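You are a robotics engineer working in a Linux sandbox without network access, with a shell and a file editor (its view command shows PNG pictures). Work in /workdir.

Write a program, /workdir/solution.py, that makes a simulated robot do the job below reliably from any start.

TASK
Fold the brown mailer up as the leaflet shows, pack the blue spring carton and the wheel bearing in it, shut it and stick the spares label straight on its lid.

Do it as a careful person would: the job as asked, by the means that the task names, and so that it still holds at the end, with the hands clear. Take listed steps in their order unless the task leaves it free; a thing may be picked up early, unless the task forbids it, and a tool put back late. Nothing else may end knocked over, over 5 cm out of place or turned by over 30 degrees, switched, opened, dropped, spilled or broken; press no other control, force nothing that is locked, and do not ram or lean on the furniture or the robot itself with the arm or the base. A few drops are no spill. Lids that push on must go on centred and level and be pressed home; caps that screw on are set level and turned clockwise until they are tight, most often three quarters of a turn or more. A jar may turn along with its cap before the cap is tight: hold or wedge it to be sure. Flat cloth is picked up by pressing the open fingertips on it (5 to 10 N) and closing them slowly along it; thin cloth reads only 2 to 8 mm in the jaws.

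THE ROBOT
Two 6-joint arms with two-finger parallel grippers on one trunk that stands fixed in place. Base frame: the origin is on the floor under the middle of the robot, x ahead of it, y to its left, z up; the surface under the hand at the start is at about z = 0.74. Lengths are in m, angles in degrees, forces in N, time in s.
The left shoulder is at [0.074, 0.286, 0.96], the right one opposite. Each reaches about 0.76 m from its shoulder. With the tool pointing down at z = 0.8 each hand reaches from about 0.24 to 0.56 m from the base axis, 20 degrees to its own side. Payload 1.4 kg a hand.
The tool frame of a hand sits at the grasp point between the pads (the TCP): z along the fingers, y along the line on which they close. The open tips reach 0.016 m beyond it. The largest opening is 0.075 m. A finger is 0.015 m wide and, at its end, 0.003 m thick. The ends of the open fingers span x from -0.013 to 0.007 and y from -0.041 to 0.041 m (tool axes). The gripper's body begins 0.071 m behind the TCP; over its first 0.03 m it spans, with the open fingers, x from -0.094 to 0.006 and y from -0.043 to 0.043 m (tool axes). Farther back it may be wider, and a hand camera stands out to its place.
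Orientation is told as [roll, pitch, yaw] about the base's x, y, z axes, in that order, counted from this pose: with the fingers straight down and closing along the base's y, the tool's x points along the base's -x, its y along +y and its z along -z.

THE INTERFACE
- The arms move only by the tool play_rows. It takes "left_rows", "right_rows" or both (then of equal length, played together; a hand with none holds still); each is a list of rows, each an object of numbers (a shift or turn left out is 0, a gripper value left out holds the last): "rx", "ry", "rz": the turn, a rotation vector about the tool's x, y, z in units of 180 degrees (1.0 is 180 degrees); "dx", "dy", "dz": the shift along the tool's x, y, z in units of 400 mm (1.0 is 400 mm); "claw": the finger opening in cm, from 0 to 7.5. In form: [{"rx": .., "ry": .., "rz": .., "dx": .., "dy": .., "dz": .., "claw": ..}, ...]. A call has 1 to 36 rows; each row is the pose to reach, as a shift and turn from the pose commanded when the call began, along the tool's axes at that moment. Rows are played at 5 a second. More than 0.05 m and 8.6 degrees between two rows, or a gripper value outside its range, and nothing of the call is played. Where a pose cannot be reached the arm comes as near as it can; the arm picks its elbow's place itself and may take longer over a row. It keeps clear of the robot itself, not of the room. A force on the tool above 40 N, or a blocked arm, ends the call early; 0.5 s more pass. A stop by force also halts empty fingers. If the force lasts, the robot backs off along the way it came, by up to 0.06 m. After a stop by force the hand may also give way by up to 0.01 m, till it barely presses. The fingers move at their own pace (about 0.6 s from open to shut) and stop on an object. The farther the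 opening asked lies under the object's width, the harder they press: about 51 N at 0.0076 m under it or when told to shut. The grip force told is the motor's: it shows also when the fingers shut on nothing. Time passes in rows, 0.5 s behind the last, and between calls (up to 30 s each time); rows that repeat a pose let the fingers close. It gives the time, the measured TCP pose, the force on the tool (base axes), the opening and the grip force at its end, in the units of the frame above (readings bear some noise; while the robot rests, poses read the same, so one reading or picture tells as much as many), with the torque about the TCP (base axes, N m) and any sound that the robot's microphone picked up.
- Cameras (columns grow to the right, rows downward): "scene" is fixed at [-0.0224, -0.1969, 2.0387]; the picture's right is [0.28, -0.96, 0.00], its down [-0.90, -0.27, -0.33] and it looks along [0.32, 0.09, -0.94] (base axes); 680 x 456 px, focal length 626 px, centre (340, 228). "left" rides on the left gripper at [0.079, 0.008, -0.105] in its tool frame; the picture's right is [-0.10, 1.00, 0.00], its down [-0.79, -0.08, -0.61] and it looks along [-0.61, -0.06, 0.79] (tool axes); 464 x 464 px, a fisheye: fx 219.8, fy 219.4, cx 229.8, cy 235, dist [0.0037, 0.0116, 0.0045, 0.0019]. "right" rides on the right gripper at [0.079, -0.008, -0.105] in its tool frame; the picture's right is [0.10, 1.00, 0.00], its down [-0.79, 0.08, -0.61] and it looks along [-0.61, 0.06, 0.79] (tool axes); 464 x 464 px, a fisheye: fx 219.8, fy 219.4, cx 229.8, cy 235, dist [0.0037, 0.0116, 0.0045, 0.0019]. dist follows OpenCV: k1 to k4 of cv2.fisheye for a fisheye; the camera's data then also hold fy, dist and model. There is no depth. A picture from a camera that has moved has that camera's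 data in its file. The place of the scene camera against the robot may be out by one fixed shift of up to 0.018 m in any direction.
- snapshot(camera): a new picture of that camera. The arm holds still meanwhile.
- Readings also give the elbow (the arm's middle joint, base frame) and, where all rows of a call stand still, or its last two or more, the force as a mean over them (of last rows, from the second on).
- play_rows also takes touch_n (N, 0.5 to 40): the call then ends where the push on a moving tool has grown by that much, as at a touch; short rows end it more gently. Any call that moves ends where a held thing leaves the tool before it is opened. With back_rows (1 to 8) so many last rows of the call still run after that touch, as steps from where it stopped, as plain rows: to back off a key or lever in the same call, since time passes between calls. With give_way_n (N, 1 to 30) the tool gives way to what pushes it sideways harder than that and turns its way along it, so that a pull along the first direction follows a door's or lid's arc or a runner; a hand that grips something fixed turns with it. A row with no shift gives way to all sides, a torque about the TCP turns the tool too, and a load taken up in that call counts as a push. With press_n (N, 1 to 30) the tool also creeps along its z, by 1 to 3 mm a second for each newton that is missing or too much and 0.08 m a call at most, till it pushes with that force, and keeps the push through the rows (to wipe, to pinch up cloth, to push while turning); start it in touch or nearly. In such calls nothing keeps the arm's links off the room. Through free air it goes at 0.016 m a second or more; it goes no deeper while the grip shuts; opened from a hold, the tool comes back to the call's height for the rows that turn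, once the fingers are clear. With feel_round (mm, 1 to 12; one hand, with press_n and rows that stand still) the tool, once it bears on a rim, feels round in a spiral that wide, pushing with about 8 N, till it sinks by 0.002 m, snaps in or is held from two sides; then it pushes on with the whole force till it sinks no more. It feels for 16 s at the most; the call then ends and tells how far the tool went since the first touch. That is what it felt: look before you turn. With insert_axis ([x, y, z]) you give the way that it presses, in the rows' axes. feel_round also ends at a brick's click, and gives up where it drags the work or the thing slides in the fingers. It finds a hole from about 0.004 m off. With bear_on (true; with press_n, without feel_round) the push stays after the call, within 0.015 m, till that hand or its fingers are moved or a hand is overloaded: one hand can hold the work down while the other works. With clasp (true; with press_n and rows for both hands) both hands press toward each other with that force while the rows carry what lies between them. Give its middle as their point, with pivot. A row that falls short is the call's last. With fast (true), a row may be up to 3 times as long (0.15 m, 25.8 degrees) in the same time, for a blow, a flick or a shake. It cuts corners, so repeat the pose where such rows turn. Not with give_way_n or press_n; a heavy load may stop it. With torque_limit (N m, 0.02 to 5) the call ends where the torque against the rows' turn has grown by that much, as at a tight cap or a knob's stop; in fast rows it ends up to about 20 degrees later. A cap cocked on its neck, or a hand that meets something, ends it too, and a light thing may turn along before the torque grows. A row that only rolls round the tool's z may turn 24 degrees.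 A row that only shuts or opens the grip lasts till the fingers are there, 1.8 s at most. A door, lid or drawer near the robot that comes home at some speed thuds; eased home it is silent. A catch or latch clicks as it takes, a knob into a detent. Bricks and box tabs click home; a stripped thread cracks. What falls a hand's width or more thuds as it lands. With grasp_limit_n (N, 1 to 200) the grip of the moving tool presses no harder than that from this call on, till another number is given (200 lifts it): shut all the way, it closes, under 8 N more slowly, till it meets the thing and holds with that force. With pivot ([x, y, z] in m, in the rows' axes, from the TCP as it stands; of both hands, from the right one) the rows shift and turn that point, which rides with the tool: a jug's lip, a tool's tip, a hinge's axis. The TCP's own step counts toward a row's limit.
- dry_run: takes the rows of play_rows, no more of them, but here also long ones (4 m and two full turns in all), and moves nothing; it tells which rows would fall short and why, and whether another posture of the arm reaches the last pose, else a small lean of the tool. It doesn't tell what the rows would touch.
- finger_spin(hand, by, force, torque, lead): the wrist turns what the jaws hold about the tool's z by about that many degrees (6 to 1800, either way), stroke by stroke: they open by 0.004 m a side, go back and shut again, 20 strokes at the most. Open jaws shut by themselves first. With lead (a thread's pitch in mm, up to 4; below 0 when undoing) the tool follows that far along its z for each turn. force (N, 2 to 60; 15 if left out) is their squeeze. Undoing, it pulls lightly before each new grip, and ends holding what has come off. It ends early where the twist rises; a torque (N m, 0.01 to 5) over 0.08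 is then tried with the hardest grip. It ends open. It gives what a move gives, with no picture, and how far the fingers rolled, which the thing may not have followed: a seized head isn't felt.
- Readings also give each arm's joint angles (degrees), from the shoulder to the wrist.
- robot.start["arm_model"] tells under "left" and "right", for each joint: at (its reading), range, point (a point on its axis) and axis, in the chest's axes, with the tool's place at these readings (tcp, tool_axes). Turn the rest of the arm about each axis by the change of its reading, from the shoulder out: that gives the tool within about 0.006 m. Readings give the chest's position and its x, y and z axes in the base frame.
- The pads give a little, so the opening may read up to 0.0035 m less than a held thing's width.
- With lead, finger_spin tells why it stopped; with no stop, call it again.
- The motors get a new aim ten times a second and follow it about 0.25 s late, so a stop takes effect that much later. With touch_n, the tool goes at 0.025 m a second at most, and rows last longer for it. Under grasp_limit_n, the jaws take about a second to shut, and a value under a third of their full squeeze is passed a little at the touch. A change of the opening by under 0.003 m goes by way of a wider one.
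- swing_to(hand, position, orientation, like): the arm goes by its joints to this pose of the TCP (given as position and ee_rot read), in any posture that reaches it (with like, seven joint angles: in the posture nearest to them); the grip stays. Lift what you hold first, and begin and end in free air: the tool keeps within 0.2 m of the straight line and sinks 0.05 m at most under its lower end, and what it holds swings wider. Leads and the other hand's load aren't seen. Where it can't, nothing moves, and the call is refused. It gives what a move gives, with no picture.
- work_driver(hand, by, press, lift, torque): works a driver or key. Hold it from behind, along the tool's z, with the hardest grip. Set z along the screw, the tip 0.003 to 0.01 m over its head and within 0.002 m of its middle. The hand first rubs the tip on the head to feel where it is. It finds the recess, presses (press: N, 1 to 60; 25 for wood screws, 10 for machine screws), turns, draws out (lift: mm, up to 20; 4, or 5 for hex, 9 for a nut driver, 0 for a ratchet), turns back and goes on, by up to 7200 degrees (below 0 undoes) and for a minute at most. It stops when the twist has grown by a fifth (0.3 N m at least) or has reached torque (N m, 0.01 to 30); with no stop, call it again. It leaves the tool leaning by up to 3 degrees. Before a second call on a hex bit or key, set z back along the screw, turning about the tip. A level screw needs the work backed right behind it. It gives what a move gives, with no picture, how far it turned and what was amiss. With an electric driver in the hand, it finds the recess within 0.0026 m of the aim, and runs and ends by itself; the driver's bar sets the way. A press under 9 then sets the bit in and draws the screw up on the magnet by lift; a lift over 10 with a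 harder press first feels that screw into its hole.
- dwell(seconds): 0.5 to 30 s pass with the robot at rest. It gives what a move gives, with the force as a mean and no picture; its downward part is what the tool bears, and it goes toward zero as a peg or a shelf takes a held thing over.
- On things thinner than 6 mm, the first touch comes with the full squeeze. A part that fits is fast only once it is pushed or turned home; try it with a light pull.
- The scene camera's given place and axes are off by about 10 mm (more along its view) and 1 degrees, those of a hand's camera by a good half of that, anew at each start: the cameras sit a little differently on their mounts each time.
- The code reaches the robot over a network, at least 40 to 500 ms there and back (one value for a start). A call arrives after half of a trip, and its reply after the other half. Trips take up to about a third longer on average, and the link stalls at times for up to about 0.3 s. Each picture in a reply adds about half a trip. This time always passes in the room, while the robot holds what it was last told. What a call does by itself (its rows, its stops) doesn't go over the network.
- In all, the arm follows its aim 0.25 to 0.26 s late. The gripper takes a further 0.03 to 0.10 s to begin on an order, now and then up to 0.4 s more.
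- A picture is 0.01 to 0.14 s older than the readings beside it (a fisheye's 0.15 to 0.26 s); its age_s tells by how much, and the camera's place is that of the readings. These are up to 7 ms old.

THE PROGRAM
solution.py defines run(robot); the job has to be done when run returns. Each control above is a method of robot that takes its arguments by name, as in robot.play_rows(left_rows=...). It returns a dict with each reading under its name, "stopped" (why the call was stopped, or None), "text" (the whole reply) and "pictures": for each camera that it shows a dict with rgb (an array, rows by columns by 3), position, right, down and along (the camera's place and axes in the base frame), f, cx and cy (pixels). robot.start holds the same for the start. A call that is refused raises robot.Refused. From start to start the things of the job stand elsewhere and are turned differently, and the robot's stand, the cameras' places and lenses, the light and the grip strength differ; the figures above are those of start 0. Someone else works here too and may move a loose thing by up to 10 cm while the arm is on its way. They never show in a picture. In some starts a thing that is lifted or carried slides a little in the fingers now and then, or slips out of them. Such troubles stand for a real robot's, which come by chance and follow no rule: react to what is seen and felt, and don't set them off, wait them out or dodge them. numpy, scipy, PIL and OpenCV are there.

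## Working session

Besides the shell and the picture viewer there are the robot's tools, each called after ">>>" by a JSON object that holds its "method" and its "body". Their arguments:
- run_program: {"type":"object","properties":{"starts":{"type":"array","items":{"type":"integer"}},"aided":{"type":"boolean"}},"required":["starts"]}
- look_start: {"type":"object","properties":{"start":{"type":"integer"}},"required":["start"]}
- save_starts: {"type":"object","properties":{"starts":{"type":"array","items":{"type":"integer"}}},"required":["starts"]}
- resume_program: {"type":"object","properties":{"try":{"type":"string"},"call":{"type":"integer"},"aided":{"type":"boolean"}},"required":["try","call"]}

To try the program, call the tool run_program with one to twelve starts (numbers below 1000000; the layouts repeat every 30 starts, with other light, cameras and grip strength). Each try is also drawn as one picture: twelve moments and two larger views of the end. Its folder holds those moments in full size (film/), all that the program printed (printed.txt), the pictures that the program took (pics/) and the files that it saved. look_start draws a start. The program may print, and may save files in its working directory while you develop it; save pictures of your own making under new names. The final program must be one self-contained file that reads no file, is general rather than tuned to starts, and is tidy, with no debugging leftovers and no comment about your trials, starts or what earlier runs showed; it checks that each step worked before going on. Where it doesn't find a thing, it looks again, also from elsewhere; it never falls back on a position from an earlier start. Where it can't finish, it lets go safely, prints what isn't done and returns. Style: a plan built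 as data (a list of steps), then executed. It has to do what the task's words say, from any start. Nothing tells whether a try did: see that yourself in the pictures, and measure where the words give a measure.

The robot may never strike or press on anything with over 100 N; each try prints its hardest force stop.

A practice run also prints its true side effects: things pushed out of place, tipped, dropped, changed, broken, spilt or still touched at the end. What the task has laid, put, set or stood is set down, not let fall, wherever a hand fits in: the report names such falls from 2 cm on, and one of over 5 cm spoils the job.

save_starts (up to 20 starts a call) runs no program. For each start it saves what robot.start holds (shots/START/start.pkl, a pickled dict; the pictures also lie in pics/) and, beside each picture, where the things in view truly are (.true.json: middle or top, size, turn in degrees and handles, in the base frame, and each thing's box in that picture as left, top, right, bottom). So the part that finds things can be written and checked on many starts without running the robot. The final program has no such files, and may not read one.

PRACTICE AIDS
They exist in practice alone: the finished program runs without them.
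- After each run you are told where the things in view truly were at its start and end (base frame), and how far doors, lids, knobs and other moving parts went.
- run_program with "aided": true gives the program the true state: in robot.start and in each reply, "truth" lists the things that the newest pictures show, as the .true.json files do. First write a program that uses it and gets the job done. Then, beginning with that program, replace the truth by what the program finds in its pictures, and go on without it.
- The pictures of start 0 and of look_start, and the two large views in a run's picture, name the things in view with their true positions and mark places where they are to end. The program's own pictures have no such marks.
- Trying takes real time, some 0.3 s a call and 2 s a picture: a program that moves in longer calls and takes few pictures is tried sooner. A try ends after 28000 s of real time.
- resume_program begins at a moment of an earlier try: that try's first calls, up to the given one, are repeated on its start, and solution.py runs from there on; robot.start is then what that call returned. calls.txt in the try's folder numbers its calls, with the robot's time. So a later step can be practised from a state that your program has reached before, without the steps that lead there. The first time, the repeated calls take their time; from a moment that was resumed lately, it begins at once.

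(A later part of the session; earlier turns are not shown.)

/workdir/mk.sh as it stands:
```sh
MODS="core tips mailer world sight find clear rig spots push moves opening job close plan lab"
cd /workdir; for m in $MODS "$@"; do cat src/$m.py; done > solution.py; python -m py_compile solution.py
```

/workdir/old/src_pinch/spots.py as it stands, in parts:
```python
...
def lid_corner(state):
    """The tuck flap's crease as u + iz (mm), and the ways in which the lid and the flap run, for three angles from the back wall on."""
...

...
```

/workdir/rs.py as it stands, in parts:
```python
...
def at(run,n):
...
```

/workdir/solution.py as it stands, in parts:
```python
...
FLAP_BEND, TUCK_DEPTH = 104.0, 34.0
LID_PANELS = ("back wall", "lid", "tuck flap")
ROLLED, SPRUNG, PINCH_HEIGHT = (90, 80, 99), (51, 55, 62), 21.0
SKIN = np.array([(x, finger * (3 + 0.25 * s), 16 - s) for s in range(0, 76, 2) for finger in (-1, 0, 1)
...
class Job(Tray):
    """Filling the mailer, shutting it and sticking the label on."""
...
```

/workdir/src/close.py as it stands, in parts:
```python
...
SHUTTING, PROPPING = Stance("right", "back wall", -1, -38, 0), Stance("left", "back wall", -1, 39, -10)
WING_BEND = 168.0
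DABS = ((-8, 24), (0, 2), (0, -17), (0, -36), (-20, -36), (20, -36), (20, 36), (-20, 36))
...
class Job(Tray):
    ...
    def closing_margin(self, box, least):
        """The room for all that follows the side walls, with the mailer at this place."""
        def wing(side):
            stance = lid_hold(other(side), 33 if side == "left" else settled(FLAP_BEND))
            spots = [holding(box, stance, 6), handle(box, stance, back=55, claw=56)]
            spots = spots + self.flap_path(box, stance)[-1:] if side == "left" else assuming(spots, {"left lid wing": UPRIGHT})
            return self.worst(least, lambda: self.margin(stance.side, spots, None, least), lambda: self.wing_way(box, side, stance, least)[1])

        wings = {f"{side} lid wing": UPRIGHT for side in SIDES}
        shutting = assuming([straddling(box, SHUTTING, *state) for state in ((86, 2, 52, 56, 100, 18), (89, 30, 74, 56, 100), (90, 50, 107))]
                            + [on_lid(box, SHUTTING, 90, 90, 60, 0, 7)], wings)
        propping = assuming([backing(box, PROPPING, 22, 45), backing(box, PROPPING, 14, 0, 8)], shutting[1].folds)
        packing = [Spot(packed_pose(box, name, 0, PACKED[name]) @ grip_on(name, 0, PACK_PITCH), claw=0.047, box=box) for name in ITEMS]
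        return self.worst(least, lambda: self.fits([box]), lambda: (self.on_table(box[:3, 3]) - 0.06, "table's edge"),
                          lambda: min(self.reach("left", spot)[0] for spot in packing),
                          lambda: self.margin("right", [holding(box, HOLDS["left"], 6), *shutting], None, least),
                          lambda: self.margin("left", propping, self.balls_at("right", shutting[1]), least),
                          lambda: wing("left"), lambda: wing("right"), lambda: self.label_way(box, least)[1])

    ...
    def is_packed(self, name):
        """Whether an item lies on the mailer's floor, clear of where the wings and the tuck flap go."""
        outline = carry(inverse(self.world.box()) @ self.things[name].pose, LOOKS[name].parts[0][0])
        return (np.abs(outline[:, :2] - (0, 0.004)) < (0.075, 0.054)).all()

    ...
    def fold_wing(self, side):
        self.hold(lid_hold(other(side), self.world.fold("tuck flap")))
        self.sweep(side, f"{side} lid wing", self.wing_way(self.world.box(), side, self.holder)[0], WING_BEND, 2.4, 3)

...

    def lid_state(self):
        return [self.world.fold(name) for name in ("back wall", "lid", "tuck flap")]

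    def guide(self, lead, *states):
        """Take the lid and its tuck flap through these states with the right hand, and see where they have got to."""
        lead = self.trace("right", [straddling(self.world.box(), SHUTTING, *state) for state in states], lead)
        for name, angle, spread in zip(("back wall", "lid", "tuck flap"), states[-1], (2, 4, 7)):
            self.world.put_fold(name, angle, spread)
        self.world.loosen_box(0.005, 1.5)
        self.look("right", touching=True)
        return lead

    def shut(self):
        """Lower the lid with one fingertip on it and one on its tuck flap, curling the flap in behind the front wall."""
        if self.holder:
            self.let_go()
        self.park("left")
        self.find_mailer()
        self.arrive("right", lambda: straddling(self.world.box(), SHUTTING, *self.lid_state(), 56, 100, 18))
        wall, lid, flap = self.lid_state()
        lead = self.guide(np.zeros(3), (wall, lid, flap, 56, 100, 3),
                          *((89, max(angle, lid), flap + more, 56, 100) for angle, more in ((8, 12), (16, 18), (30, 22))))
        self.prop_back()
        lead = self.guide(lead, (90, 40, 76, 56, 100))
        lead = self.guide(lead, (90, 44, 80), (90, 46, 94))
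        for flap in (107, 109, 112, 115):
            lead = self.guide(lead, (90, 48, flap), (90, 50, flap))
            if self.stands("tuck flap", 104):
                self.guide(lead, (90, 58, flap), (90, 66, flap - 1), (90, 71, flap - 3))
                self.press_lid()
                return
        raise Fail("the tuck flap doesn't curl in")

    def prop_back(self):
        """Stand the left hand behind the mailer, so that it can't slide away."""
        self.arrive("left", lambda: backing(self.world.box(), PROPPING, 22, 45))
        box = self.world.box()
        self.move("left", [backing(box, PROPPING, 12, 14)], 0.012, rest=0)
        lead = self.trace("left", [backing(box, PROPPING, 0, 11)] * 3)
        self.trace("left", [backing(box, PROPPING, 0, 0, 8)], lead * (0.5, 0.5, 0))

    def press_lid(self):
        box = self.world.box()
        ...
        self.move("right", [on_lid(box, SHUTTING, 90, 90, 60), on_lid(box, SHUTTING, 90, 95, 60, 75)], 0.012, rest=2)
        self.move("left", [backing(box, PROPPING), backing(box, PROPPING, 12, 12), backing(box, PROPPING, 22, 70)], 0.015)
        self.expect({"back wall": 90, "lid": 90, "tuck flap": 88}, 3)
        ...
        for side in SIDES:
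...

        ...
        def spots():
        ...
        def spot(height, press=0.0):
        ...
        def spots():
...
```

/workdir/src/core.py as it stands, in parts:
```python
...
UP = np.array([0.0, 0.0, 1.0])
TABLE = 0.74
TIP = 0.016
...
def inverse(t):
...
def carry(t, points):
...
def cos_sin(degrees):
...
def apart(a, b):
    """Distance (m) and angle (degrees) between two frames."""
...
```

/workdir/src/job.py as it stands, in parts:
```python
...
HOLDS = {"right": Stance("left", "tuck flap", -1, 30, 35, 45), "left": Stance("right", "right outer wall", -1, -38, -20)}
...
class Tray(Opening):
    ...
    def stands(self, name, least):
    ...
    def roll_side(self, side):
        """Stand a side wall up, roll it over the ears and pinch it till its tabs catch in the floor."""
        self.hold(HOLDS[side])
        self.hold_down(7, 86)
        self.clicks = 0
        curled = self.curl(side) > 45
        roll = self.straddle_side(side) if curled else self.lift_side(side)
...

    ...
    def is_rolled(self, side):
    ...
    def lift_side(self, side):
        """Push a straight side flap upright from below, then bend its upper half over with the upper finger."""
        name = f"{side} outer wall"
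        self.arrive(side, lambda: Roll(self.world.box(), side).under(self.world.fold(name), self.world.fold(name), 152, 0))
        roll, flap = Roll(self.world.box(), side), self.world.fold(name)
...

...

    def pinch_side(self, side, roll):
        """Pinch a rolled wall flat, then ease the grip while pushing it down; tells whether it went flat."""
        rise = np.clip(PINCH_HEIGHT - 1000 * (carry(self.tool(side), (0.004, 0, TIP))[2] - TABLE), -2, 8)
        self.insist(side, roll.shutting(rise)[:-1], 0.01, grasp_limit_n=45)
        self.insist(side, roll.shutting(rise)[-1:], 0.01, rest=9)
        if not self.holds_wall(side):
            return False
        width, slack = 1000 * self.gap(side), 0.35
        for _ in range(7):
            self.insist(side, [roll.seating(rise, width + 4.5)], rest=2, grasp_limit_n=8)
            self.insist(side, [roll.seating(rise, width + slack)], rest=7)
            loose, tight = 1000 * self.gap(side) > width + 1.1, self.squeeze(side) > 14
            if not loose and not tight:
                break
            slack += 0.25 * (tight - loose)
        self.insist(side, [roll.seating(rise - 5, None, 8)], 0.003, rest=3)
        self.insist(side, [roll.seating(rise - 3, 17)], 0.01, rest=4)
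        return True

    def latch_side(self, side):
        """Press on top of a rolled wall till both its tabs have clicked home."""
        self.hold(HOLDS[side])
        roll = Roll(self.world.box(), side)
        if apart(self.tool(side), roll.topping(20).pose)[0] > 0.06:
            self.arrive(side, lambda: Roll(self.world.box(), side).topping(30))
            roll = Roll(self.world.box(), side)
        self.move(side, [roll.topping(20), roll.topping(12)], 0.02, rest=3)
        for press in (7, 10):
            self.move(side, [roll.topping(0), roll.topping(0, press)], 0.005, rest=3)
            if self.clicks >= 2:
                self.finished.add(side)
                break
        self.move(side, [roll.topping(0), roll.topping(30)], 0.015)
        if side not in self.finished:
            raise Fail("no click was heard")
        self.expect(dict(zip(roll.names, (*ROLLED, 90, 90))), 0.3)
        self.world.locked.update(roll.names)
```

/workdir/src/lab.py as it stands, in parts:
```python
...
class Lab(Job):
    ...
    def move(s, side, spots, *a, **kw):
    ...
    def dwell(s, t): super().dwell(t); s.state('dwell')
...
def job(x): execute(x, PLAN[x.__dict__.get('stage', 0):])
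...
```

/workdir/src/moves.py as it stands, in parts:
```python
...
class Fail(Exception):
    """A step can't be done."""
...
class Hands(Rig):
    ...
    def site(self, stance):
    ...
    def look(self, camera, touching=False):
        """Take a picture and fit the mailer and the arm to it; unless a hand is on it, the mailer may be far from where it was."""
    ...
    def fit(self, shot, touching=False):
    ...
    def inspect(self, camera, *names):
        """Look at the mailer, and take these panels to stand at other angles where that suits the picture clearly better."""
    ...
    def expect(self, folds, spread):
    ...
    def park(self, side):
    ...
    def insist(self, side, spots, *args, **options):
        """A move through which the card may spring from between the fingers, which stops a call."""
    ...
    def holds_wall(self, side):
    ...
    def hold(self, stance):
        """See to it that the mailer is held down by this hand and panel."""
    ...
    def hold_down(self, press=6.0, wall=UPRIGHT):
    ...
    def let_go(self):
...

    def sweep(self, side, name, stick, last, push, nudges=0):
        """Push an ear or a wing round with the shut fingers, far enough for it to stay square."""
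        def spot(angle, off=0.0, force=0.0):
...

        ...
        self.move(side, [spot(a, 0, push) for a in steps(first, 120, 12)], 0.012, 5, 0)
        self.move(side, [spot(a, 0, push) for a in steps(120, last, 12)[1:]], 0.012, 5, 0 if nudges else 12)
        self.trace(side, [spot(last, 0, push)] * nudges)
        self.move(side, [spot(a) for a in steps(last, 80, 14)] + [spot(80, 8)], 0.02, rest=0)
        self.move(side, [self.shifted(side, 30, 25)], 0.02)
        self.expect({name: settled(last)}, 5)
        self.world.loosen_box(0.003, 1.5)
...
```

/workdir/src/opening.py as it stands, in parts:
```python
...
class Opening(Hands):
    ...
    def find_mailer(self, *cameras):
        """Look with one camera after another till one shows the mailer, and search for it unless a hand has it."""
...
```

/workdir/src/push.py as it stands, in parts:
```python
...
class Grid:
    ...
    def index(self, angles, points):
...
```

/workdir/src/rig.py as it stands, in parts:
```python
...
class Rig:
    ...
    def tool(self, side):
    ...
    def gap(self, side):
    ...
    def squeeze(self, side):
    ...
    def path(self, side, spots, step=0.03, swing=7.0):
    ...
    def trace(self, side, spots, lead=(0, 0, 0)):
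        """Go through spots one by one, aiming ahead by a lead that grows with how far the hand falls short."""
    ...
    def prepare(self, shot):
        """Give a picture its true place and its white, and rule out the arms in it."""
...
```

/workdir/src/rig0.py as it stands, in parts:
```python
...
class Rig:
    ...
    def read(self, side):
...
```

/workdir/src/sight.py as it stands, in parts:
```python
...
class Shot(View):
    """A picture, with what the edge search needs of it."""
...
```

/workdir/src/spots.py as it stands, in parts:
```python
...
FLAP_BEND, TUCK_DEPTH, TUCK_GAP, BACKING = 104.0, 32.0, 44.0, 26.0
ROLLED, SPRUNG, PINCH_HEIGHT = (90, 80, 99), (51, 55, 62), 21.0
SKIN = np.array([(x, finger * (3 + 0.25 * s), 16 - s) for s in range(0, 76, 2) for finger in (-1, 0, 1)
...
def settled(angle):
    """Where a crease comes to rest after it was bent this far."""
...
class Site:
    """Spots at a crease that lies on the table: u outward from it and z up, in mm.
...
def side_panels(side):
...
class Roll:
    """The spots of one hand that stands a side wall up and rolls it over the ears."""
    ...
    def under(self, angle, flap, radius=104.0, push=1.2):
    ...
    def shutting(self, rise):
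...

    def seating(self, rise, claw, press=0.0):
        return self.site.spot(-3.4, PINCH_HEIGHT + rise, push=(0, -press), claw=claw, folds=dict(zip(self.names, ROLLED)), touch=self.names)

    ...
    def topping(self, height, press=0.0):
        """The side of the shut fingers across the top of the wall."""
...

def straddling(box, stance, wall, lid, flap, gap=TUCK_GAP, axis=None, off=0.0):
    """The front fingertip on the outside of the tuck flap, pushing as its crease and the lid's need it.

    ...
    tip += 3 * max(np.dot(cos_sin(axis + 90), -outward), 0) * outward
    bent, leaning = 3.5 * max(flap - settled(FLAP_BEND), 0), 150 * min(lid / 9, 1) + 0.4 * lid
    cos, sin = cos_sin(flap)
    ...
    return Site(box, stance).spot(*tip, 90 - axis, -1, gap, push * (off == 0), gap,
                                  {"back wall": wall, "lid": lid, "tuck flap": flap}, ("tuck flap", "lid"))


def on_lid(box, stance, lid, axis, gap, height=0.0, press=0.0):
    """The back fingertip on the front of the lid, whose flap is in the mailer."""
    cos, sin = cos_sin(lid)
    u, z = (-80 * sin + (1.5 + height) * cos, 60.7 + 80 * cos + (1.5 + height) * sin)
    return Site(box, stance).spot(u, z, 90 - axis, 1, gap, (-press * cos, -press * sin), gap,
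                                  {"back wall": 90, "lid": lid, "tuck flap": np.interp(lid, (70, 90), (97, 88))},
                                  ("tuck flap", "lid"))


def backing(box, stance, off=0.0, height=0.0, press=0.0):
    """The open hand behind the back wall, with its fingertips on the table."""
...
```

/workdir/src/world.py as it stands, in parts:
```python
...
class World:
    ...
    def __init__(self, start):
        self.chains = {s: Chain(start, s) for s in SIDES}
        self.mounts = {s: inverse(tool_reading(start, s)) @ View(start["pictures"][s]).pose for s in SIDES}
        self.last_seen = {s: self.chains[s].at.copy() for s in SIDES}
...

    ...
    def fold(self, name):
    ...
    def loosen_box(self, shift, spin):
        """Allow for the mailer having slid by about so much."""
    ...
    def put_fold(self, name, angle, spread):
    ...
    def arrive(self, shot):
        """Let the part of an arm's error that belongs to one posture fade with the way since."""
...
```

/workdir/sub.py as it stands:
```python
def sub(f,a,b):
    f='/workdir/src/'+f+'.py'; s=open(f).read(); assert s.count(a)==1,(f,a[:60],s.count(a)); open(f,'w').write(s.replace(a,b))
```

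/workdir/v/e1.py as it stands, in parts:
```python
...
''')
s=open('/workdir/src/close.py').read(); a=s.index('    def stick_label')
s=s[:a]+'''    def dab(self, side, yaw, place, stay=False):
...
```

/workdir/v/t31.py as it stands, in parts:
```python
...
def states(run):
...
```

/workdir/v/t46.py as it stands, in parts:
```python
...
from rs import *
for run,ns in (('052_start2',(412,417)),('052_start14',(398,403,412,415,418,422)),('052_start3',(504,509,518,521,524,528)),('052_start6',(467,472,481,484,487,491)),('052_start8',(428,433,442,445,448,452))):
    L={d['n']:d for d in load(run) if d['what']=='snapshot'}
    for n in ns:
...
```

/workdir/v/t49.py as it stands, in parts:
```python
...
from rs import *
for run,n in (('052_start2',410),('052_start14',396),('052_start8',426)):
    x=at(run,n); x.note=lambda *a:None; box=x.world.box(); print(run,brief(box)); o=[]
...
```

```bash
cd /workdir && python - <<'E'
from sub import sub
s=open('src/close.py').read()
a=s.index('    def lid_state(self):'); b=s.index('    def prop_back(self):')
s=s[:a]+'''    def lid_state(self):
        return [self.world.fold(name) for name in LID_PANELS]

    def guide(self, lead, *states):
        """Take the lid and its tuck flap through these states with the right hand, and see where they have got to."""
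        lead = self.trace("right", [straddling(self.world.box(), SHUTTING, *state) for state in states], lead)
        for name, angle, spread in zip(LID_PANELS, states[-1], (2, 4, 7)):
            self.world.put_fold(name, angle, spread)
        self.world.loosen_box(0.004, 1.5)
        if self.look("right", touching=True).fit.share < 0.78:
            raise Fail("the lid doesn't follow the fingers")
        return lead

    def shut(self):
        """Lower the lid with one fingertip on it and one on its tuck flap, curling the flap in behind the front wall."""
        if self.holder:
            self.let_go()
        self.park("left")
        self.find_mailer()
        self.arrive("right", lambda: straddling(self.world.box(), SHUTTING, *self.lid_state(), 56, 100, 18))
        wall, lid, flap = self.lid_state()
        drawing = [(89, angle, max(bent, flap), 56, 100) for angle, bent in ((8, 62), (16, 68), (30, 73)) if angle > lid]
        lead = self.guide(np.zeros(3), (wall, lid, flap, 56, 100, 3), *drawing)
        self.prop_back()
        lead = self.guide(lead, (90, max(lid, 40), max(flap, 76) if drawing else flap, 56, 100))
        lid, flap = np.clip(lid, 46, 52), 110
        lead = self.guide(lead, *((90, lid, bent) for bent in ((80, 94) if drawing else (68, 80, 94))))
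        for _ in range(12):
            lead = self.guide(lead, (90, lid - 1, flap), (90, lid + 1, flap))
            curled = self.stands("tuck flap", 106)
            if curled and self.stands("lid", 68):
                return self.press_lid(lead)
            flap = min(flap + 4 * (not self.stands("tuck flap", 109)) - 5 * self.stands("tuck flap", 120), 124)
            lid = min(lid + (8 if lid < 60 else 5), 76) if curled else min(lid, 52)
        raise Fail("the tuck flap doesn't curl in")

'''+s[b:]
a=s.index('    def press_lid(self):'); b=s.index('        self.move("left", [backing(box, PROPPING), backing(box, PROPPING, 12, 12)')
s=s[:a]+'''    def press_lid(self, lead):
        """Let the tuck flap go and press the lid home with the back fingertip."""
        box = self.world.box()
        ways = ((72, 110, 50), (76, 100, 58), (82, 92, 64), (88, 90, 66))
        self.trace("right", [on_lid(box, SHUTTING, *way, 0, 3.5) for way in ways], lead * UP)
        self.move("right", [on_lid(box, SHUTTING, 90, 90, 66, 0, 8)], 0.006, 3, 4)
        self.move("right", [on_lid(box, SHUTTING, 90, 90, 66), on_lid(box, SHUTTING, 90, 95, 66, 75)], 0.012, rest=2)
'''+s[b:]
open('src/close.py','w').write(s)
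sub('close','[on_lid(box, SHUTTING, 90, 90, 60, 0, 7)], wings)','[on_lid(box, SHUTTING, 90, 90, 66, 0, 8)], wings)')
sub('close','(89, 30, 74, 56, 100), (90, 50, 107))]','(89, 30, 74, 56, 100), (90, 50, 110), (90, 70, 110))]')
sub('close','< (0.075, 0.054)).all()','< (0.069, 0.054)).all()')
sub('close','WING_BEND, 2.4, 3)','WING_BEND, 2.6, 20)')
sub('close','WING_BEND = 168.0','WING_BEND = 170.0')
sub('spots','bent, leaning = 3.5 *','bent, leaning = 2.9 *')
sub('spots','(-80 * sin + (1.5 + height) * cos, 60.7 + 80 * cos +','(-70 * sin + (1.5 + height) * cos, 60.7 + 70 * cos +')
sub('spots','"""The back fingertip on the front of the lid, whose','"""The back fingertip on the lid, whose')
sub('spots','ROLLED, SPRUNG,','LID_PANELS = ("back wall", "lid", "tuck flap")\nROLLED, SPRUNG,')
sub('spots','{"back wall": wall, "lid": lid, "tuck flap": flap}, ("tuck flap", "lid"))','dict(zip(LID_PANELS, (wall, lid, flap))), LID_PANELS[1:])')
sub('spots','''                                  {"back wall": 90, "lid": lid, "tuck flap": np.interp(lid, (70, 90), (97, 88))},
                                  ("tuck flap", "lid"))''','''                                  dict(zip(LID_PANELS, (90, lid, np.interp(lid, (70, 90), (100, 88))))), LID_PANELS[1:])''')
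sub('moves','last, push, nudges=0):\n        """Push an ear or a wing round with the shut fingers, far enough for it to stay square."""','last, push, seconds=0):\n        """Push an ear or a wing round with the shut fingers, far enough and long enough for it to stay square."""')
sub('moves','''0.012, 5, 0 if nudges else 12)
        self.trace(side, [spot(last, 0, push)] * nudges)
''','''0.012, 5, 0 if seconds else 12)
        if seconds:
            self.trace(side, [spot(last, 0, push)] * 3)
            self.dwell(seconds)
''')
sub('moves','self.expect({name: settled(last)}, 5)','self.expect({name: settled(last) + 0.4 * seconds}, 5)')
E
sh mk.sh z7; python v/t46.py 2>&1 | tail -30
```

```text
start2 412 [1.5, 50.3]  +1/ -5   +1/ -1   +2/ -7   +1/ -1   -2/ -0  65 0.93
start2 417 [14.1, 81.4]  +2/ -1   +2/ -0   +2/ -1   +2/ -0   +1/ -1  69 0.93
start14 398 [0.6, 48.0]  +2/ -2   +2/ -1   +2/ -3   +3/ -4   +3/ -2  83 0.99
start14 403 [21.3, 79.3]  -1/ -1   -1/ -0   -1/ -1   -1/ -1   -1/ -0  77 0.97
start14 412 [34.5, 86.0]  +1/ -1   +0/ -1   +1/ -1   +1/ -1   +0/ -1  59 0.98
start14 415 [46.6, 92.8]  +1/ -2   +1/ -2   +1/ -2   +1/ -2   +1/ -2  60 0.98
start14 418 [50.3, 115.6]  +1/ -2   -0/+35   +0/ -8   +0/+18   +1/ -6  49 0.89
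start14 422 [62.7, 116.2]  +1/ -3   +1/ -1   +2/ -8   +1/ -1   +1/ -2  35 0.97
start3 504 [-1.0, 48.9]  +1/ -1   +2/ -1   +2/ -3   +3/ -3   +2/ -2  85 0.99
start3 509 [23.6, 75.4]  -1/ +1   -1/ +1   -1/ +1   -1/ +1   -1/ +1  91 0.99
start3 518 [38.6, 81.0]  -0/ -0   -0/ -0   -0/ -0   -0/ -0   -0/ +0  73 0.99
start3 521 [46.1, 94.9]  +0/ -0   +0/ -0   +0/ -0   +1/ -0   +0/ -0  68 0.96
start3 524 [50.3, 116.3]  +0/ -1   -0/+24   -0/ -9   +0/ -1   +0/ -2  71 0.99
start3 528 [67.6, 115.8]  +1/ -2   +0/ -2   +1/ -3   +1/ -2   +0/ -2  68 0.99
start6 467 [0.7, 50.7]  -0/ -2   -1/ -2   -0/ -3   +4/ -5   +3/ -3  64 0.98
start6 472 [21.7, 83.0]  -1/ -0   -1/ -0   -1/ -0   +0/ +0   -1/ -0  92 0.99
start6 481 [35.1, 85.7]  +1/ -0   +1/ -0   +1/ -0   +1/ -0   +0/ -0  65 0.98
start6 484 [47.2, 96.3]  +1/ -1   +1/ -1   +1/ -1   +1/ -1   +1/ -1  69 0.97
start6 487 [51.5, 112.0]  +1/ -3   +1/+10   +0/-12!  +1/ +3   +0/ +2  85 0.99
start6 491 [64.4, 116.2]  +2/ -1   +2/ -0   +2/ -2   +2/ -1   +1/ -1  66 0.99
start8 428 [0.1, 50.5]  -1/ +2   -1/ +2   -1/ +1   -0/ -0   -2/ +2  93 0.99
start8 433 [23.2, 82.8]  -0/ +1   -0/ +1   -0/ +1   +0/ +1   -0/ +1  101 0.99
start8 442 [37.4, 84.0]  -0/ +0   -0/ +1   -0/ +0   -0/ +0   -0/ +1  80 0.98
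start8 445 [48.2, 93.4]  +0/ -0   -1/ +0   +0/ -0   +0/ -0   +0/ -0  81 0.96
start8 448 [47.9, 118.5]  +0/ -0   +0/ -0   +0/ -1   +0/ -0   -0/ -1  96 0.99
start8 452 [39.6, 130.1]  -0/ -0   -0/ -0   +0/ -3   +0/ -0   -0/ -1  93 0.99
```

>>> {"method": "resume_program", "body": {"try": "052_start2", "call": 408, "aided": true}}

```text
start 2: the program ran to its end; ended at 921 s after 12 calls; force stops 0; side effects: none; picture: runs/054_start2/film.png
truly, at the start (base frame, m): brown mailer middle [0.482, -0.135, 0.741], turned -109.0 degrees; blue spring carton middle [0.406, 0.163, 0.749], turned -151.0 degrees; brown mailer inside top [0.486, -0.136, 0.743], turned -109.0 degrees; wheel bearing middle [0.571, 0.121, 0.748], turned -164.0 degrees; spares label middle [0.584, -0.396, 0.815], turned -110.0 degrees; brown mailer right front ear middle [0.365, -0.216, 0.741], turned to -0.0 degrees (shut 90.0, open 0.0); brown mailer right wall top middle [0.432, -0.282, 0.741], turned to 0.0 degrees (shut 90.0, open 0.0); brown mailer right outer wall middle [0.442, -0.251, 0.741], turned to -0.0 degrees (shut 90.0, open 0.0); brown mailer right inner wall middle [0.421, -0.313, 0.741], turned to 0.0 degrees (shut 90.0, open 0.0); brown mailer front wall middle [0.401, -0.107, 0.741], turned to 0.0 degrees (shut 90.0, open 0.0); brown mailer right back ear middle [0.525, -0.271, 0.741], turned to 0.0 degrees (shut 90.0, open 0.0); brown mailer back wall middle [0.564, -0.163, 0.741], turned to -0.0 degrees (shut 90.0, open 0.0); brown mailer left front ear middle [0.44, 0.001, 0.741], turned to -0.0 degrees (shut 90.0, open 0.0); brown mailer right lid wing middle [0.611, -0.288, 0.741], turned to 0.0 degrees (shut 90.0, open 0.0); brown mailer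 left outer wall middle [0.522, -0.018, 0.741], turned to -0.0 degrees (shut 90.0, open 0.0); label feeder middle [0.62, -0.409, 0.777], turned -110.0 degrees
truly, at the end (base frame, m): brown mailer middle [0.441, 0.039, 0.741], turned -85.0 degrees; blue spring carton middle [0.438, 0.071, 0.752], turned -174.0 degrees; brown mailer inside top [0.445, 0.04, 0.743], turned -85.0 degrees; wheel bearing middle [0.443, 0.009, 0.751], turned -145.0 degrees; spares label middle [0.584, -0.396, 0.815], turned -110.0 degrees; label feeder middle [0.62, -0.409, 0.777], turned -110.0 degrees; brown mailer left lid wing middle [0.462, 0.123, 0.854], turned to 91.4 degrees (shut 90.0, open 0.0); brown mailer left wall top middle [0.433, 0.129, 0.801], turned to 80.9 degrees (shut 90.0, open 0.0); brown mailer left front ear middle [0.4, 0.126, 0.771], turned to 89.5 degrees (shut 90.0, open 0.0); brown mailer left outer wall middle [0.433, 0.132, 0.771], turned to 89.6 degrees (shut 90.0, open 0.0); brown mailer left inner wall middle [0.434, 0.125, 0.773], turned to 98.3 degrees (shut 90.0, open 0.0)
truly, parts that move: brown mailer right front ear turns from 90 (shut) to 0 (open) degrees: -0 at the start, -0 to 89.5 on the way, 89.5 at the end; brown mailer right wall top turns from 90 (shut) to 0 (open) degrees: 0 at the start, 0 to 80.2 on the way, 80.2 at the end; brown mailer right outer wall turns from 90 (shut) to 0 (open) degrees: -0 at the start, -0 to 89.6 on the way, 89.6 at the end; brown mailer right inner wall turns from 90 (shut) to 0 (open) degrees: 0 at the start, 0 to 99 on the way, 99 at the end; brown mailer front wall turns from 90 (shut) to 0 (open) degrees: 0 at the start, 0 to 86.1 on the way, 86.1 at the end; brown mailer right back ear turns from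 90 (shut) to 0 (open) degrees: 0 at the start, 0 to 89.5 on the way, 89.5 at the end; brown mailer back wall turns from 90 (shut) to 0 (open) degrees: -0 at the start, -0 to 91.3 on the way, 91.3 at the end; brown mailer left front ear turns from 90 (shut) to 0 (open) degrees: -0 at the start, -0 to 89.5 on the way, 89.5 at the end
```

```bash
cd /workdir && cat runs/054_start2/notes.txt | cut -c1-170; python v/t50.py 054_start2 409 421 2>&1 | tail -12
```

```text
408 ## t897 shut the lid
410 look s 132 0.99 2 dbox -15 -3 -0.2 tf-6
412 look r 59 0.95 2 [1 -2 0] dbox -15 -3 -0.2 tf-7
413 trace R[2 78 200]g56/0F[-3 7 2] fw=86 bw=86 l=2 tf=50 lfe=90 lbe=90 low=90 lwt=81 liw=98 llw=91 rfe=90 rbe=90 row=90 rwt=80 riw=99 rlw=95 box 441 39 -85
414 trace R[0 40 192]g56/0F[0 2 2] l=8 tf=64
415 trace R[0 26 178]g56/0F[-1 2 2] l=13 tf=76
416 trace R[0 5 158]g56/0F[-1 2 3] bw=91 l=18 tf=88
417 look r 63 0.77 7 [2 4 2] dbox -19 -2 -0.1 tf-14
417 ## t914 Trouble while trying to shut the lid: the lid doesn't follow the fingers
418 back_of R[31 3 201]g56/0F[1 0 0] l=4 tf=51
419 ## t920 Not done: shut the lid; take the label; lay the label on the lid; press the label down; see that the label sits straight
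420 look s 105 0.95 3 dbox -16 -3 -0.3
420 end fw=88 bw=83 l=16 tf=75
420 label true [429. 105. 13.] -25.0
409 [86.  2. 50.] g0/44.2 axis 18 front d45 off-39 back d1 off-60 box 441 [ 1. -0. -1.]
411 [86.  2. 50.] g56/0.1 axis 99 front d32 off25 back d-52 off46 box 441 [-2. -2.  0.]
413 [86.  2. 50.] g56/0.0 axis 99 front d26 off9 back d-36 off40 box 441 [6. 3. 2.]
414 [86.  8. 64.] g56/0.0 axis 99 front d41 off2 back d-25 off19 box 441 [1. 0. 1.]
415 [87. 13. 76.] g56/0.0 axis 99 front d42 off1 back d-12 off15 box 441 [2. 0. 0.]
416 [91. 18. 88.] g56/0.1 axis 100 front d42 off1 back d5 off12 box 441 [2. 0. 2.]
418 [91.  4. 51.] g56/0.0 axis 99 front d74 off-18 back d-37 off-14 box 441 [ 0. -0. -0.]
419 [84.  2. 43.] g56/0.0 axis -90 front d149 off-127 back d-20 off-235 box 441 [ 4. -2.  1.]
```

```bash
cd /workdir && python - <<'E'
from sub import sub
s=open('src/spots.py').read()
a=s.index('def straddling('); b=s.index('def on_lid(')
s=s[:a]+'''def lid_corner(wall, lid):
    """The tuck flap's crease as u + iz (mm), and the way in which the lid runs to it."""
    up, along = np.exp(1j * np.radians([wall, wall + lid]))
    return 1.5j + 59.2 * up + 109.3 * along, along


def straddling(box, stance, wall, lid, flap, gap=TUCK_GAP, axis=None, off=0.0):
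    """The front fingertip on the outside of the tuck flap, pushing as its crease and the lid's need it.

    Unless the fingers' angle is given (as axis, 90 being upright), the back fingertip lies on the lid.
    """
    corner, along = lid_corner(wall, lid)
    cos, sin = cos_sin(flap)
    over = along * complex(cos, sin)
    tip = corner + over * (TUCK_DEPTH - 1j * (1.5 + off))
    if axis is None:
        axis = wall + lid - 90 + np.degrees(np.arcsin((((tip - corner) / along).imag + 1.5) / gap))
    tip -= 3j * over * max(np.cos(np.radians(wall + lid + flap - axis)), 0)
    across = 2.9 * max(flap - settled(FLAP_BEND), 0) / TUCK_DEPTH
    drag = min((150 + 0.4 * lid + across * (TUCK_DEPTH + 109.3 * cos)) / (109.3 * sin), 0.9 * across)
    push = over * complex(drag, across) * (off == 0)
    return Site(box, stance).spot(tip.real, tip.imag, 90 - axis, -1, gap, (push.real, push.imag), gap,
                                  dict(zip(LID_PANELS, (wall, lid, flap))), LID_PANELS[1:])


'''+s[b:]
open('src/spots.py','w').write(s)
E
cat > /tmp/cmp.py <<'E'
import sys; sys.path.insert(0,'/workdir')
import numpy as np
def load(d):
    g={}; exec(''.join(open(f'{d}/{m}.py').read() for m in 'core tips mailer world sight find clear rig spots'.split()),g); return g
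A,B=load('/workdir/old/src_2000'),load('/workdir/src')
for st in ((89,16,68,56,100),(90,40,86,56,100),(90,46,94),(90,50,110),(90,70,110)):
    a,b=[g['straddling'](g['placed'](.42,.03,-90),g['Stance']("right","back wall",-1,-38,0),*st) for g in (A,B)]
    print(st,np.round(1000*(a.pose-b.pose)[:3,3],2),a.force.round(2),b.force.round(2))
E
python /tmp/cmp.py
```

```text
(89, 16, 68, 56, 100) [0. 0. 0.] [-0.6 -0.  -1.5] [-1.32 -0.   -1.15]
(90, 40, 86, 56, 100) [0. 0. 0.] [ 1.89  0.   -3.  ] [-0.37 -0.   -3.89]
(90, 46, 94) [0. 0. 0.] [ 3.02  0.   -3.26] [ 1.28  0.   -4.16]
(90, 50, 110) [0. 0. 0.] [ 5.11  0.   -3.97] [ 4.32  0.   -3.05]
(90, 70, 110) [0. 0. 0.] [ 6.16  0.   -2.06] [ 5.1   0.   -1.47]
```

```bash
cd /workdir && python - <<'E'
from sub import sub
sub('spots','''    drag = min((150 + 0.4 * lid + across * (TUCK_DEPTH + 109.3 * cos)) / (109.3 * sin), 0.9 * across)
''','''    drag = (150 * min(lid / 9, 1) + 0.4 * lid - across * (TUCK_DEPTH + 109.3 * cos)) / (109.3 * sin)
''')
sub('close','((8, 62), (16, 68), (30, 73))','((7, 62), (14, 72), (27, 80))')
sub('close','max(flap, 76) if drawing else flap, 56, 100))','84 if drawing else flap, 56, 100))')
sub('close','((80, 94) if drawing else (68, 80, 94))','((86, 97) if drawing else (68, 82, 97))')
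sub('close','''        for name, angle, spread in zip(LID_PANELS, states[-1], (2, 4, 7)):
            self.world.put_fold(name, angle, spread)
        self.world.loosen_box(0.004, 1.5)
        if self.look("right", touching=True).fit.share < 0.78:
            raise Fail("the lid doesn't follow the fingers")
        return lead
''','''        self.expect({"back wall": states[-1][0]}, 2)
        self.expect({"lid": states[-1][1] - 2}, 5)
        self.expect({"tuck flap": self.touched_flap()}, 6)
        self.world.loosen_box(0.004, 1.5)
        shot = self.look("right", touching=True)
        self.expect({"tuck flap": self.touched_flap()}, 3)
        if not self.fit(shot, True) or shot.fit.share < 0.8:
            raise Fail("the lid doesn't follow the fingers")
        return lead
''')
sub('close','''    def guide(self, lead''','''    def touched_flap(self):
        """The angle at which the tuck flap lies against the right hand's front fingertip."""
        corner, along = lid_corner(*self.lid_state()[:2])
        _, y, z = 1000 * carry(inverse(self.world.box()) @ self.tool("right"), (0.004, self.gap("right") / 2, TIP))
        return np.angle((y - 56.5 + 1j * z - corner) / along, True) + 3

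    def guide(self, lead''')
E
python /tmp/cmp.py; cat > v/t52.py <<'E'
import sys; sys.path.insert(0,'/workdir')
from rs import *
for run,ns in (('054_start2',(417,)),('052_start2',(417,)),('052_start14',(403,412,415,418,422)),('052_start3',(509,518,521,524,528)),('052_start6',(472,481,484,487,491)),('052_start8',(433,442,445,448,452)),('053_start2',range(416,440))):
    L={d['n']:d for d in load(run) if d['what']=='snapshot' and 'right' in d['pictures']}
    for n in ns:
        if n not in L: continue
        d=L[n]; T={t['name']:t for t in d['truth']}; o=[]
        tr=[T.get('brown mailer '+k,{}).get('now',np.nan) for k in('lid','tuck flap')]
        if np.isnan(tr).any(): continue
        for dl in (0,4,-4):
            x=at(run,n-1); x.note=lambda *a:None; w=x.world
            w.put_fold('lid',w.fold('lid')-2+dl,5); w.put_fold('tuck flap',x.touched_flap(),6)
            sh=Shot(d['pictures']['right'],'right',w); w.arrive(sh); x.prepare(sh); Job.fit(x,sh,True); t=x.touched_flap(); f=w.fold('tuck flap')
            w.put_fold('tuck flap',t,3); Job.fit(x,sh,True)
            o.append('%+3.0f/%+3.0f,%+3.0f,%+3.0f %.2f%s'%(w.fold('lid')-tr[0],f-tr[1],t-tr[1],w.fold('tuck flap')-tr[1],sh.fit.share,' ' if sh.found else '!'))
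        print(run[2:],n,np.round(tr),*o)
E
python v/t52.py
```

```text
(89, 16, 68, 56, 100) [0. 0. 0.] [-0.6 -0.  -1.5] [-0.76 -0.   -1.21]
(90, 40, 86, 56, 100) [0. 0. 0.] [ 1.89  0.   -3.  ] [ 1.35  0.   -2.64]
(90, 46, 94) [0. 0. 0.] [ 3.02  0.   -3.26] [ 2.33  0.   -2.91]
(90, 50, 110) [0. 0. 0.] [ 5.11  0.   -3.97] [ 4.14  0.   -3.55]
(90, 70, 110) [0. 0. 0.] [ 6.16  0.   -2.06] [ 5.1  0.  -2. ]
4_start2 417 [18. 88.]  +1/-10, -2, -2 0.89   +2/-24, -4, -4 0.97   -1/ -0, +0, +0 0.72 
2_start2 417 [14. 81.] +14/-22,-22,-22 0.53! +18/-35,-35,-35 0.47! +10/-13,-13,-13 0.58!
2_start14 403 [21. 79.]  -1/ -1, -0, -1 0.99   -0/ -2, -1, -2 0.99   -2/ -1, +1, -1 0.95 
2_start14 412 [34. 86.]  +1/ -1, -3, -2 0.98   +1/ -2, -4, -2 0.98   +1/ -1, -2, -1 0.98 
2_start14 415 [47. 93.]  +1/ -2, -3, -1 0.98   +1/ -2, -3, -1 0.98   +1/ -1, -2, -1 0.98 
2_start14 418 [ 50. 116.]  +0/ -3, +1, +1 0.97   +1/ -2, +1, +1 0.96   -0/ -9, -1, -1 0.96 
2_start14 422 [ 63. 116.]  +1/ -1, -2, -2 0.97   +1/ +1, -1, -1 0.97   +1/ -4, -2, -2 0.97 
2_start3 509 [24. 75.]  -0/ +1, -4, +0 0.99   -0/ +0, -4, -0 0.99   -1/ +1, -3, +1 0.99 
2_start3 518 [39. 81.]  -0/ -0, -3, -0 0.99   -0/ -0, -4, -0 0.99   -0/ +0, -3, -0 0.99 
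2_start3 521 [46. 95.]  +0/ -0, -4, -0 0.94   +1/ -0, -4, -0 0.94   +0/ -0, -4, -0 0.94 
2_start3 524 [ 50. 116.]  -0/ -2, -2, -3 0.99   +0/ -2, -2, -2 0.99   -0/ -2, -2, -2 0.99 
2_start3 528 [ 68. 116.]  +1/ -2, -4, -3 0.99   +1/ -2, -4, -3 0.97   +1/ -2, -4, -3 0.99 
2_start6 472 [22. 83.]  +0/ +0, -2, +0 0.98   +1/ -0, -3, -0 0.98   -1/ -0, -0, -0 0.99 
2_start6 481 [35. 86.]  +0/ -0, -1, -0 0.99   +1/ -1, -2, -1 0.97   +0/ -0, -1, -0 0.97 
2_start6 484 [47. 96.]  +1/ -1, -2, -1 0.97   +1/ -1, -2, -1 0.97   +1/ -1, -2, -0 0.97 
2_start6 487 [ 52. 112.]  +0/ -1, +1, +1 0.99   +0/ -2, +1, +1 0.99   +0/ -1, +1, +1 0.99 
2_start6 491 [ 64. 116.]  +1/ -1, -0, -1 0.98   +2/ -0, -0, -0 0.97   +1/ -1, -0, -1 0.98 
2_start8 433 [23. 83.]  +0/ +0, -3, +0 0.99   +0/ +0, -3, -0 0.99   -0/ +1, -3, +0 0.99 
2_start8 442 [37. 84.]  -0/ +0, -3, +0 0.99   -0/ +0, -3, +0 0.98   -0/ +1, -3, +0 0.99 
2_start8 445 [48. 93.]  -0/ -0, -3, -0 0.98   +0/ -0, -4, -0 0.98   -0/ -0, -3, -0 0.97 
2_start8 448 [ 48. 118.]  -0/ -1, -1, -1 0.99   +0/ -0, -1, -1 0.99   -0/ -1, -1, -1 0.99 
2_start8 452 [ 40. 130.] +25/+33, +4, +4 0.71  +43/+48,-296,-295 0.70   +3/+30, +6, +6 0.98 
3_start2 418 [37. 86.]  -1/ +1, +2, +1 0.99   -1/ +0, +2, +0 0.99   -1/ +1, +3, +1 0.98 
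3_start2 421 [47. 90.]  -2/ +2, +3, +1 0.99   -1/ +1, +2, +1 0.98   -1/ +1, +2, +1 0.99 
3_start2 424 [67. 76.]  -2/+14, +7, +3 0.97   -0/ +3, +3, +1 0.98   -1/+28, +6, +2 0.97 
3_start2 427 [70. 67.]  +8/+51, +7, +4 0.79   +9/+50, +6, +3 0.80   +7/+51, +7, +3 0.80 
3_start2 431 [80. 66.] -10/+56,+56,+56 0.48!  -6/+57,+57,+57 0.64! -14/+56,+56,+56 0.67!
```

```bash
cd /workdir && python - <<'E'
from sub import sub
sub('close','/ along, True) + 3','/ along, True) + 5')
sub('close','if not self.fit(shot, True) or shot.fit.share < 0.8:','if not self.fit(shot, True):')
s=open('src/job.py').read()
a=s.index('    def pinch_side(')
s=s[:a]+'''    def pinch_side(self, side, roll):
        """Pinch a rolled wall flat, then push it down in a lighter grip, so that its tabs catch; tells whether it went flat."""
        rise = np.clip(PINCH_HEIGHT - 1000 * (carry(self.tool(side), (0.004, 0, TIP))[2] - TABLE), -2, 8)
        self.insist(side, roll.shutting(rise)[:-1], 0.01, grasp_limit_n=45)
        self.insist(side, roll.shutting(rise)[-1:], 0.01, rest=9)
        if not self.holds_wall(side):
            return False
        width, slack, pushes = 1000 * self.gap(side), -0.2, 0
        self.insist(side, [roll.seating(rise, None, (3, -7))], 0.006, rest=2)
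        self.insist(side, [roll.seating(rise, width + 4.5, (3, -7))], rest=3, grasp_limit_n=12)
        for _ in range(7):
            if self.clicks >= 2 or pushes == 3:
                break
            self.insist(side, [roll.seating(rise, width + 4.5)], 0.01, rest=2)
            self.insist(side, [roll.seating(rise, width + slack)], rest=7)
            loose, tight = 1000 * self.gap(side) > width + 1.0, self.squeeze(side) > 18
            slack += 0.3 * (tight - loose)
            if not loose and not tight:
                pushes += 1
                self.insist(side, [roll.seating(rise, None, (1.5, -10 - 0.5 * self.squeeze(side)))], 0.005, rest=3)
        self.insist(side, [roll.seating(rise, 17, (0, -3))], 0.01, rest=4)
        return True

    def latch_side(self, side):
        """Press on top of a rolled wall till both its tabs have clicked home; while they don't, pinch it anew."""
        for attempt in range(4):
            if attempt:
                self.inspect(side, f"{side} outer wall")
                self.roll_side(side)
            if self.clicks < 2 and self.is_rolled(side):
                self.press_wall(side)
            if self.clicks >= 2:
                self.finished.add(side)
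                self.expect(dict(zip(side_panels(side), (*ROLLED, 90, 90))), 0.3)
                self.world.locked.update(side_panels(side))
                return
        raise Fail("no click was heard")

    def press_wall(self, side):
        self.hold(HOLDS[side])
        roll = Roll(self.world.box(), side)
        if apart(self.tool(side), roll.topping(20).pose)[0] > 0.06:
            self.arrive(side, lambda: Roll(self.world.box(), side).topping(30))
            roll = Roll(self.world.box(), side)
        self.move(side, [roll.topping(20), roll.topping(12)], 0.02, rest=3)
        for press in (7, 10):
            if self.clicks < 2:
                self.move(side, [roll.topping(0), roll.topping(0, press)], 0.005, rest=3)
        self.move(side, [roll.topping(0), roll.topping(30)], 0.015)
'''
open('src/job.py','w').write(s)
sub('job','''        self.hold_down(7, 86)
        self.clicks = 0
''','''        self.hold_down(7, 86)
''')
sub('job','''        name = f"{side} outer wall"
        self.arrive(side, lambda: Roll(self.world.box(), side).under(''','''        name, self.clicks = f"{side} outer wall", 0
        self.arrive(side, lambda: Roll(self.world.box(), side).under(''')
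sub('spots','''    def seating(self, rise, claw, press=0.0):
        return self.site.spot(-3.4, PINCH_HEIGHT + rise, push=(0, -press),''','''    def seating(self, rise, claw, push=(0, 0)):
        return self.site.spot(-3.4, PINCH_HEIGHT + rise, push=push,''')
E
sh mk.sh z7; grep -n "def side_panels" -A4 src/*.py | head; grep -n "def shapes" -A16 src/mailer.py src/sight.py src/world.py src/find.py | cut -d- -f3- | head -24; sed -n '/def review/,/def put_aside/p' src/opening.py
```

```text
src/spots.py:96:def side_panels(side):
src/spots.py-97-    return [f"{side} {n}" for n in ("outer wall", "wall top", "inner wall", "front ear", "back ear")]
src/spots.py-98-
src/spots.py-99-
src/spots.py-100-def shapes(name):
    def review(self, panels):
        """See again where everything is, and how the panels stand that were being worked on."""
        self.world.loosen_box(0.005, 2)
        self.world.loosen_folds(4)
        shot = self.inspect("scene", *panels)
        if not shot.found:
            self.search_mailer()
            shot = self.inspect("scene", *panels)
        for name in REGIONS:
            if name in self.things:
                self.see(name, shot)
            elif name not in self.finished:
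                self.search(name, [shot])

    def map_table(self, shots):
        """Find the table's near left corner, which the room's wall stands beside."""
        def edge(ticks, along, outward, contrast):
            points = spatial(np.add.outer(ticks, along * 1j) * outward)
            rises = np.hstack([shot.rise(points, 0.012 * spatial(np.complex128(outward), 0)) for shot in shots])
            return next((tick for tick, row in zip(ticks, rises) if (row < -contrast).sum() > 10 + (row >= -contrast).sum()), ticks[-1]) + 0.012

        near = -edge(np.arange(-0.4, -0.15, 0.003), np.arange(-0.5, 0.55, 0.01), -1, 0.1)
        left = edge(np.arange(0.5, 0.8, 0.003), -np.arange(near, 0.8, 0.01), 1j, 0.3)
        self.things["wall"] = Block("wall", placed(near, left, 0))

    def station_margin(self, box, least):
        """The room for raising the front and back walls at this place, once the items are out of the way."""
        with self.without(*ITEMS):
            return self.worst(least, lambda: self.fits([box]), lambda: (self.on_table(box[:3, 3]) - 0.04, "table's edge"),
                              lambda: self.back_way(box, least)[1], lambda: self.front_margin(box, least))

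    def is_at_station(self):
        box = self.world.box()
        near = np.less(apart(box, self.station), (0.03, 10)).all()
        return self.world.fold("back wall") >= 12 or (near and self.station_margin(box, 0.002)[0] > 0.002)

    def elbow_room(self, points):
        """How far points on the table are from where the mailer and the hands will be."""
        hand = self.balls_at("left", Site(self.station, Stance("left", "tuck flap", 1, -30, 0)).on(LOWEST, 74, claw=SCOOP_GAP))[0]
        low = hand[:, 2] - RADII < TABLE + 0.04
        taken = np.vstack([carry(box, BLANK.points[::3]) for box in (self.station, placed(*SIDE_PLACES["right"][0]))] + [hand[low]])
        room = cdist(points[:, :2], taken[:, :2]) - np.r_[np.zeros(len(taken) - low.sum()), RADII[low]]
        inner = np.linalg.norm(points[:, :2] - carry(self.station, BALANCE)[:2], axis=1) - 0.2
        return np.min([room.min(1), inner, points[:, 1] - 0.25], 0)

    def is_aside(self, name):
        return name in self.places and apart(self.things[name].pose, self.places[name])[0] < 0.02

    def grip_for(self, name, pitches, goals=lambda yaw: [], awkward=False):
        """A grip in which the left hand can take an item and bring it to the goals; if need be an awkward one."""
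        thing = self.things[name]
        bearing = np.degrees(np.angle(planar(thing.pose[:3, 3] - self.world.chains["left"].points[0])))
        yaws = sorted(range(0, 360, 180 if name == "carton" else 15), key=lambda a: abs(wrap(heading(thing.pose) + a - bearing)))

        def judge(grip, least):
            spots = [Spot(pose @ grip_on(name, *grip), claw=0.074 if pose is thing.pose else ITEMS[name][1], touch=())
                     for pose in (thing.pose, raised(thing.pose, 50), *goals(grip[0]))]
            return self.margin("left", spots, None, least)

        grips = list(product(yaws[:13], pitches))
        if awkward and name == "carton":
            grips += [(yaw + skew, pitch, short, roll) for roll in (0, 11, -11) for skew in (0, 20, -20) for short in (0, 0.022)
                      for yaw, pitch in grips]
        with self.without(name):
            return self.choose(grips, judge, 0.012)

    def free_place(self, name, grip):
        """A place on the table, out of the way, where the left hand can set an item down and take it again for packing."""
        points = spatial(np.add.outer(np.arange(0.2, 0.75, 0.01), 1j * np.arange(0.2, 0.75, 0.01)).ravel(), TABLE + LOOKS[name].height)
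        others = np.min([b.distance(points) for b in self.things.values() if b.name != name], 0)
        blank, shoulder = BLANK.distances(self.world.panels(), points).min(0), self.world.chains["left"].points[0]
        far = np.abs(planar(points - shoulder))
        worth = np.minimum(self.elbow_room(points), 0.11) + np.minimum(others - 0.09, 0) + 0.5 * np.minimum(blank, 0.1)
        worth = np.where((others > 0.05) & (blank > 0.05) & (self.on_table(points) > 0.045), worth - 0.15 * np.abs(far - 0.4), -1)

        def judge(pose, least):
            return self.margin("left", [Spot(pose @ g, claw=0.074, touch=()) for g in (grip, grip_on(name, yaw, PACK_PITCH))], None, least)

        yaw = heading(grip @ frame(DOWN))
        places = (frame(turn(UP, np.degrees(np.angle(planar(points[k] - shoulder))) + swivel - yaw), points[k])
                  for k in np.argsort(-worth)[:600] if worth[k] > -1 for swivel in (0, -30))
        with self.without(name):
            return need(self.choose(places, judge, 0.02), f"there is no free place for the {name}")

    def take(self, name, grip):
        """Lift an item with the left hand."""
        self.arrive("left", lambda: Spot(raised(self.things[name].pose, 55) @ grip, claw=0.074), name)
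        pose = self.things.pop(name).pose
        self.move("left", [Spot(raised(pose, 35) @ grip), Spot(pose @ grip)], 0.008, rest=2)
        self.move("left", [Spot(pose @ grip, claw=0)], rest=5, grasp_limit_n=ITEM_SQUEEZE)
        self.load = Load(name, grip, pose)
        self.move("left", [self.shifted("left", CARRY_HEIGHT)], 0.015)
        self.check_load()

    def bring(self, pose):
        """Carry the held item to a pose, and see there how it sits in the fingers."""
        name, grip, _ = self.load
        arrived = self.travel("left", Spot(pose @ grip))
        self.check_load()
        if not arrived:
            raise Fail(f"the {name} can't be brought to its place")
        shot = self.look("left")
        found = locate(shot, LOOKS[name], self.tool("left") @ inverse(grip), 0.025, 20)
        if found.agreement > 0.75 and found.score > 0.35:
            self.load = self.load._replace(grip=inverse(found.pose) @ self.tool("left"))

    def check_load(self):
        name = self.load.name
        if abs(self.gap("left") - ITEMS[name][1]) > 0.008:
            self.load = None
            raise Fail(f"the {name} isn't in the hand")

    def set_down(self, pose):
        """Lower the held item onto a place and open the fingers a little."""
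        name, grip, _ = self.load
        self.check_load()
        self.move("left", [Spot(raised(pose, 12) @ grip)], 0.015, rest=0)
        self.move("left", [Spot(pose @ grip, force=(0, 0, -2))], 0.005, rest=2)
        self.move("left", [Spot(pose @ grip, claw=ITEMS[name][1] + 0.009)], rest=3, grasp_limit_n=200)
        self.load = None

    def put(self, pose):
        name = self.load.name
        self.bring(raised(pose, CARRY_HEIGHT))
        self.set_down(pose)
        self.move("left", [self.shifted("left", 55)], 0.015)
        self.things[name] = Block(name, pose)
        self.see(name, self.shoot("left"))

    def put_aside(self, name):
```

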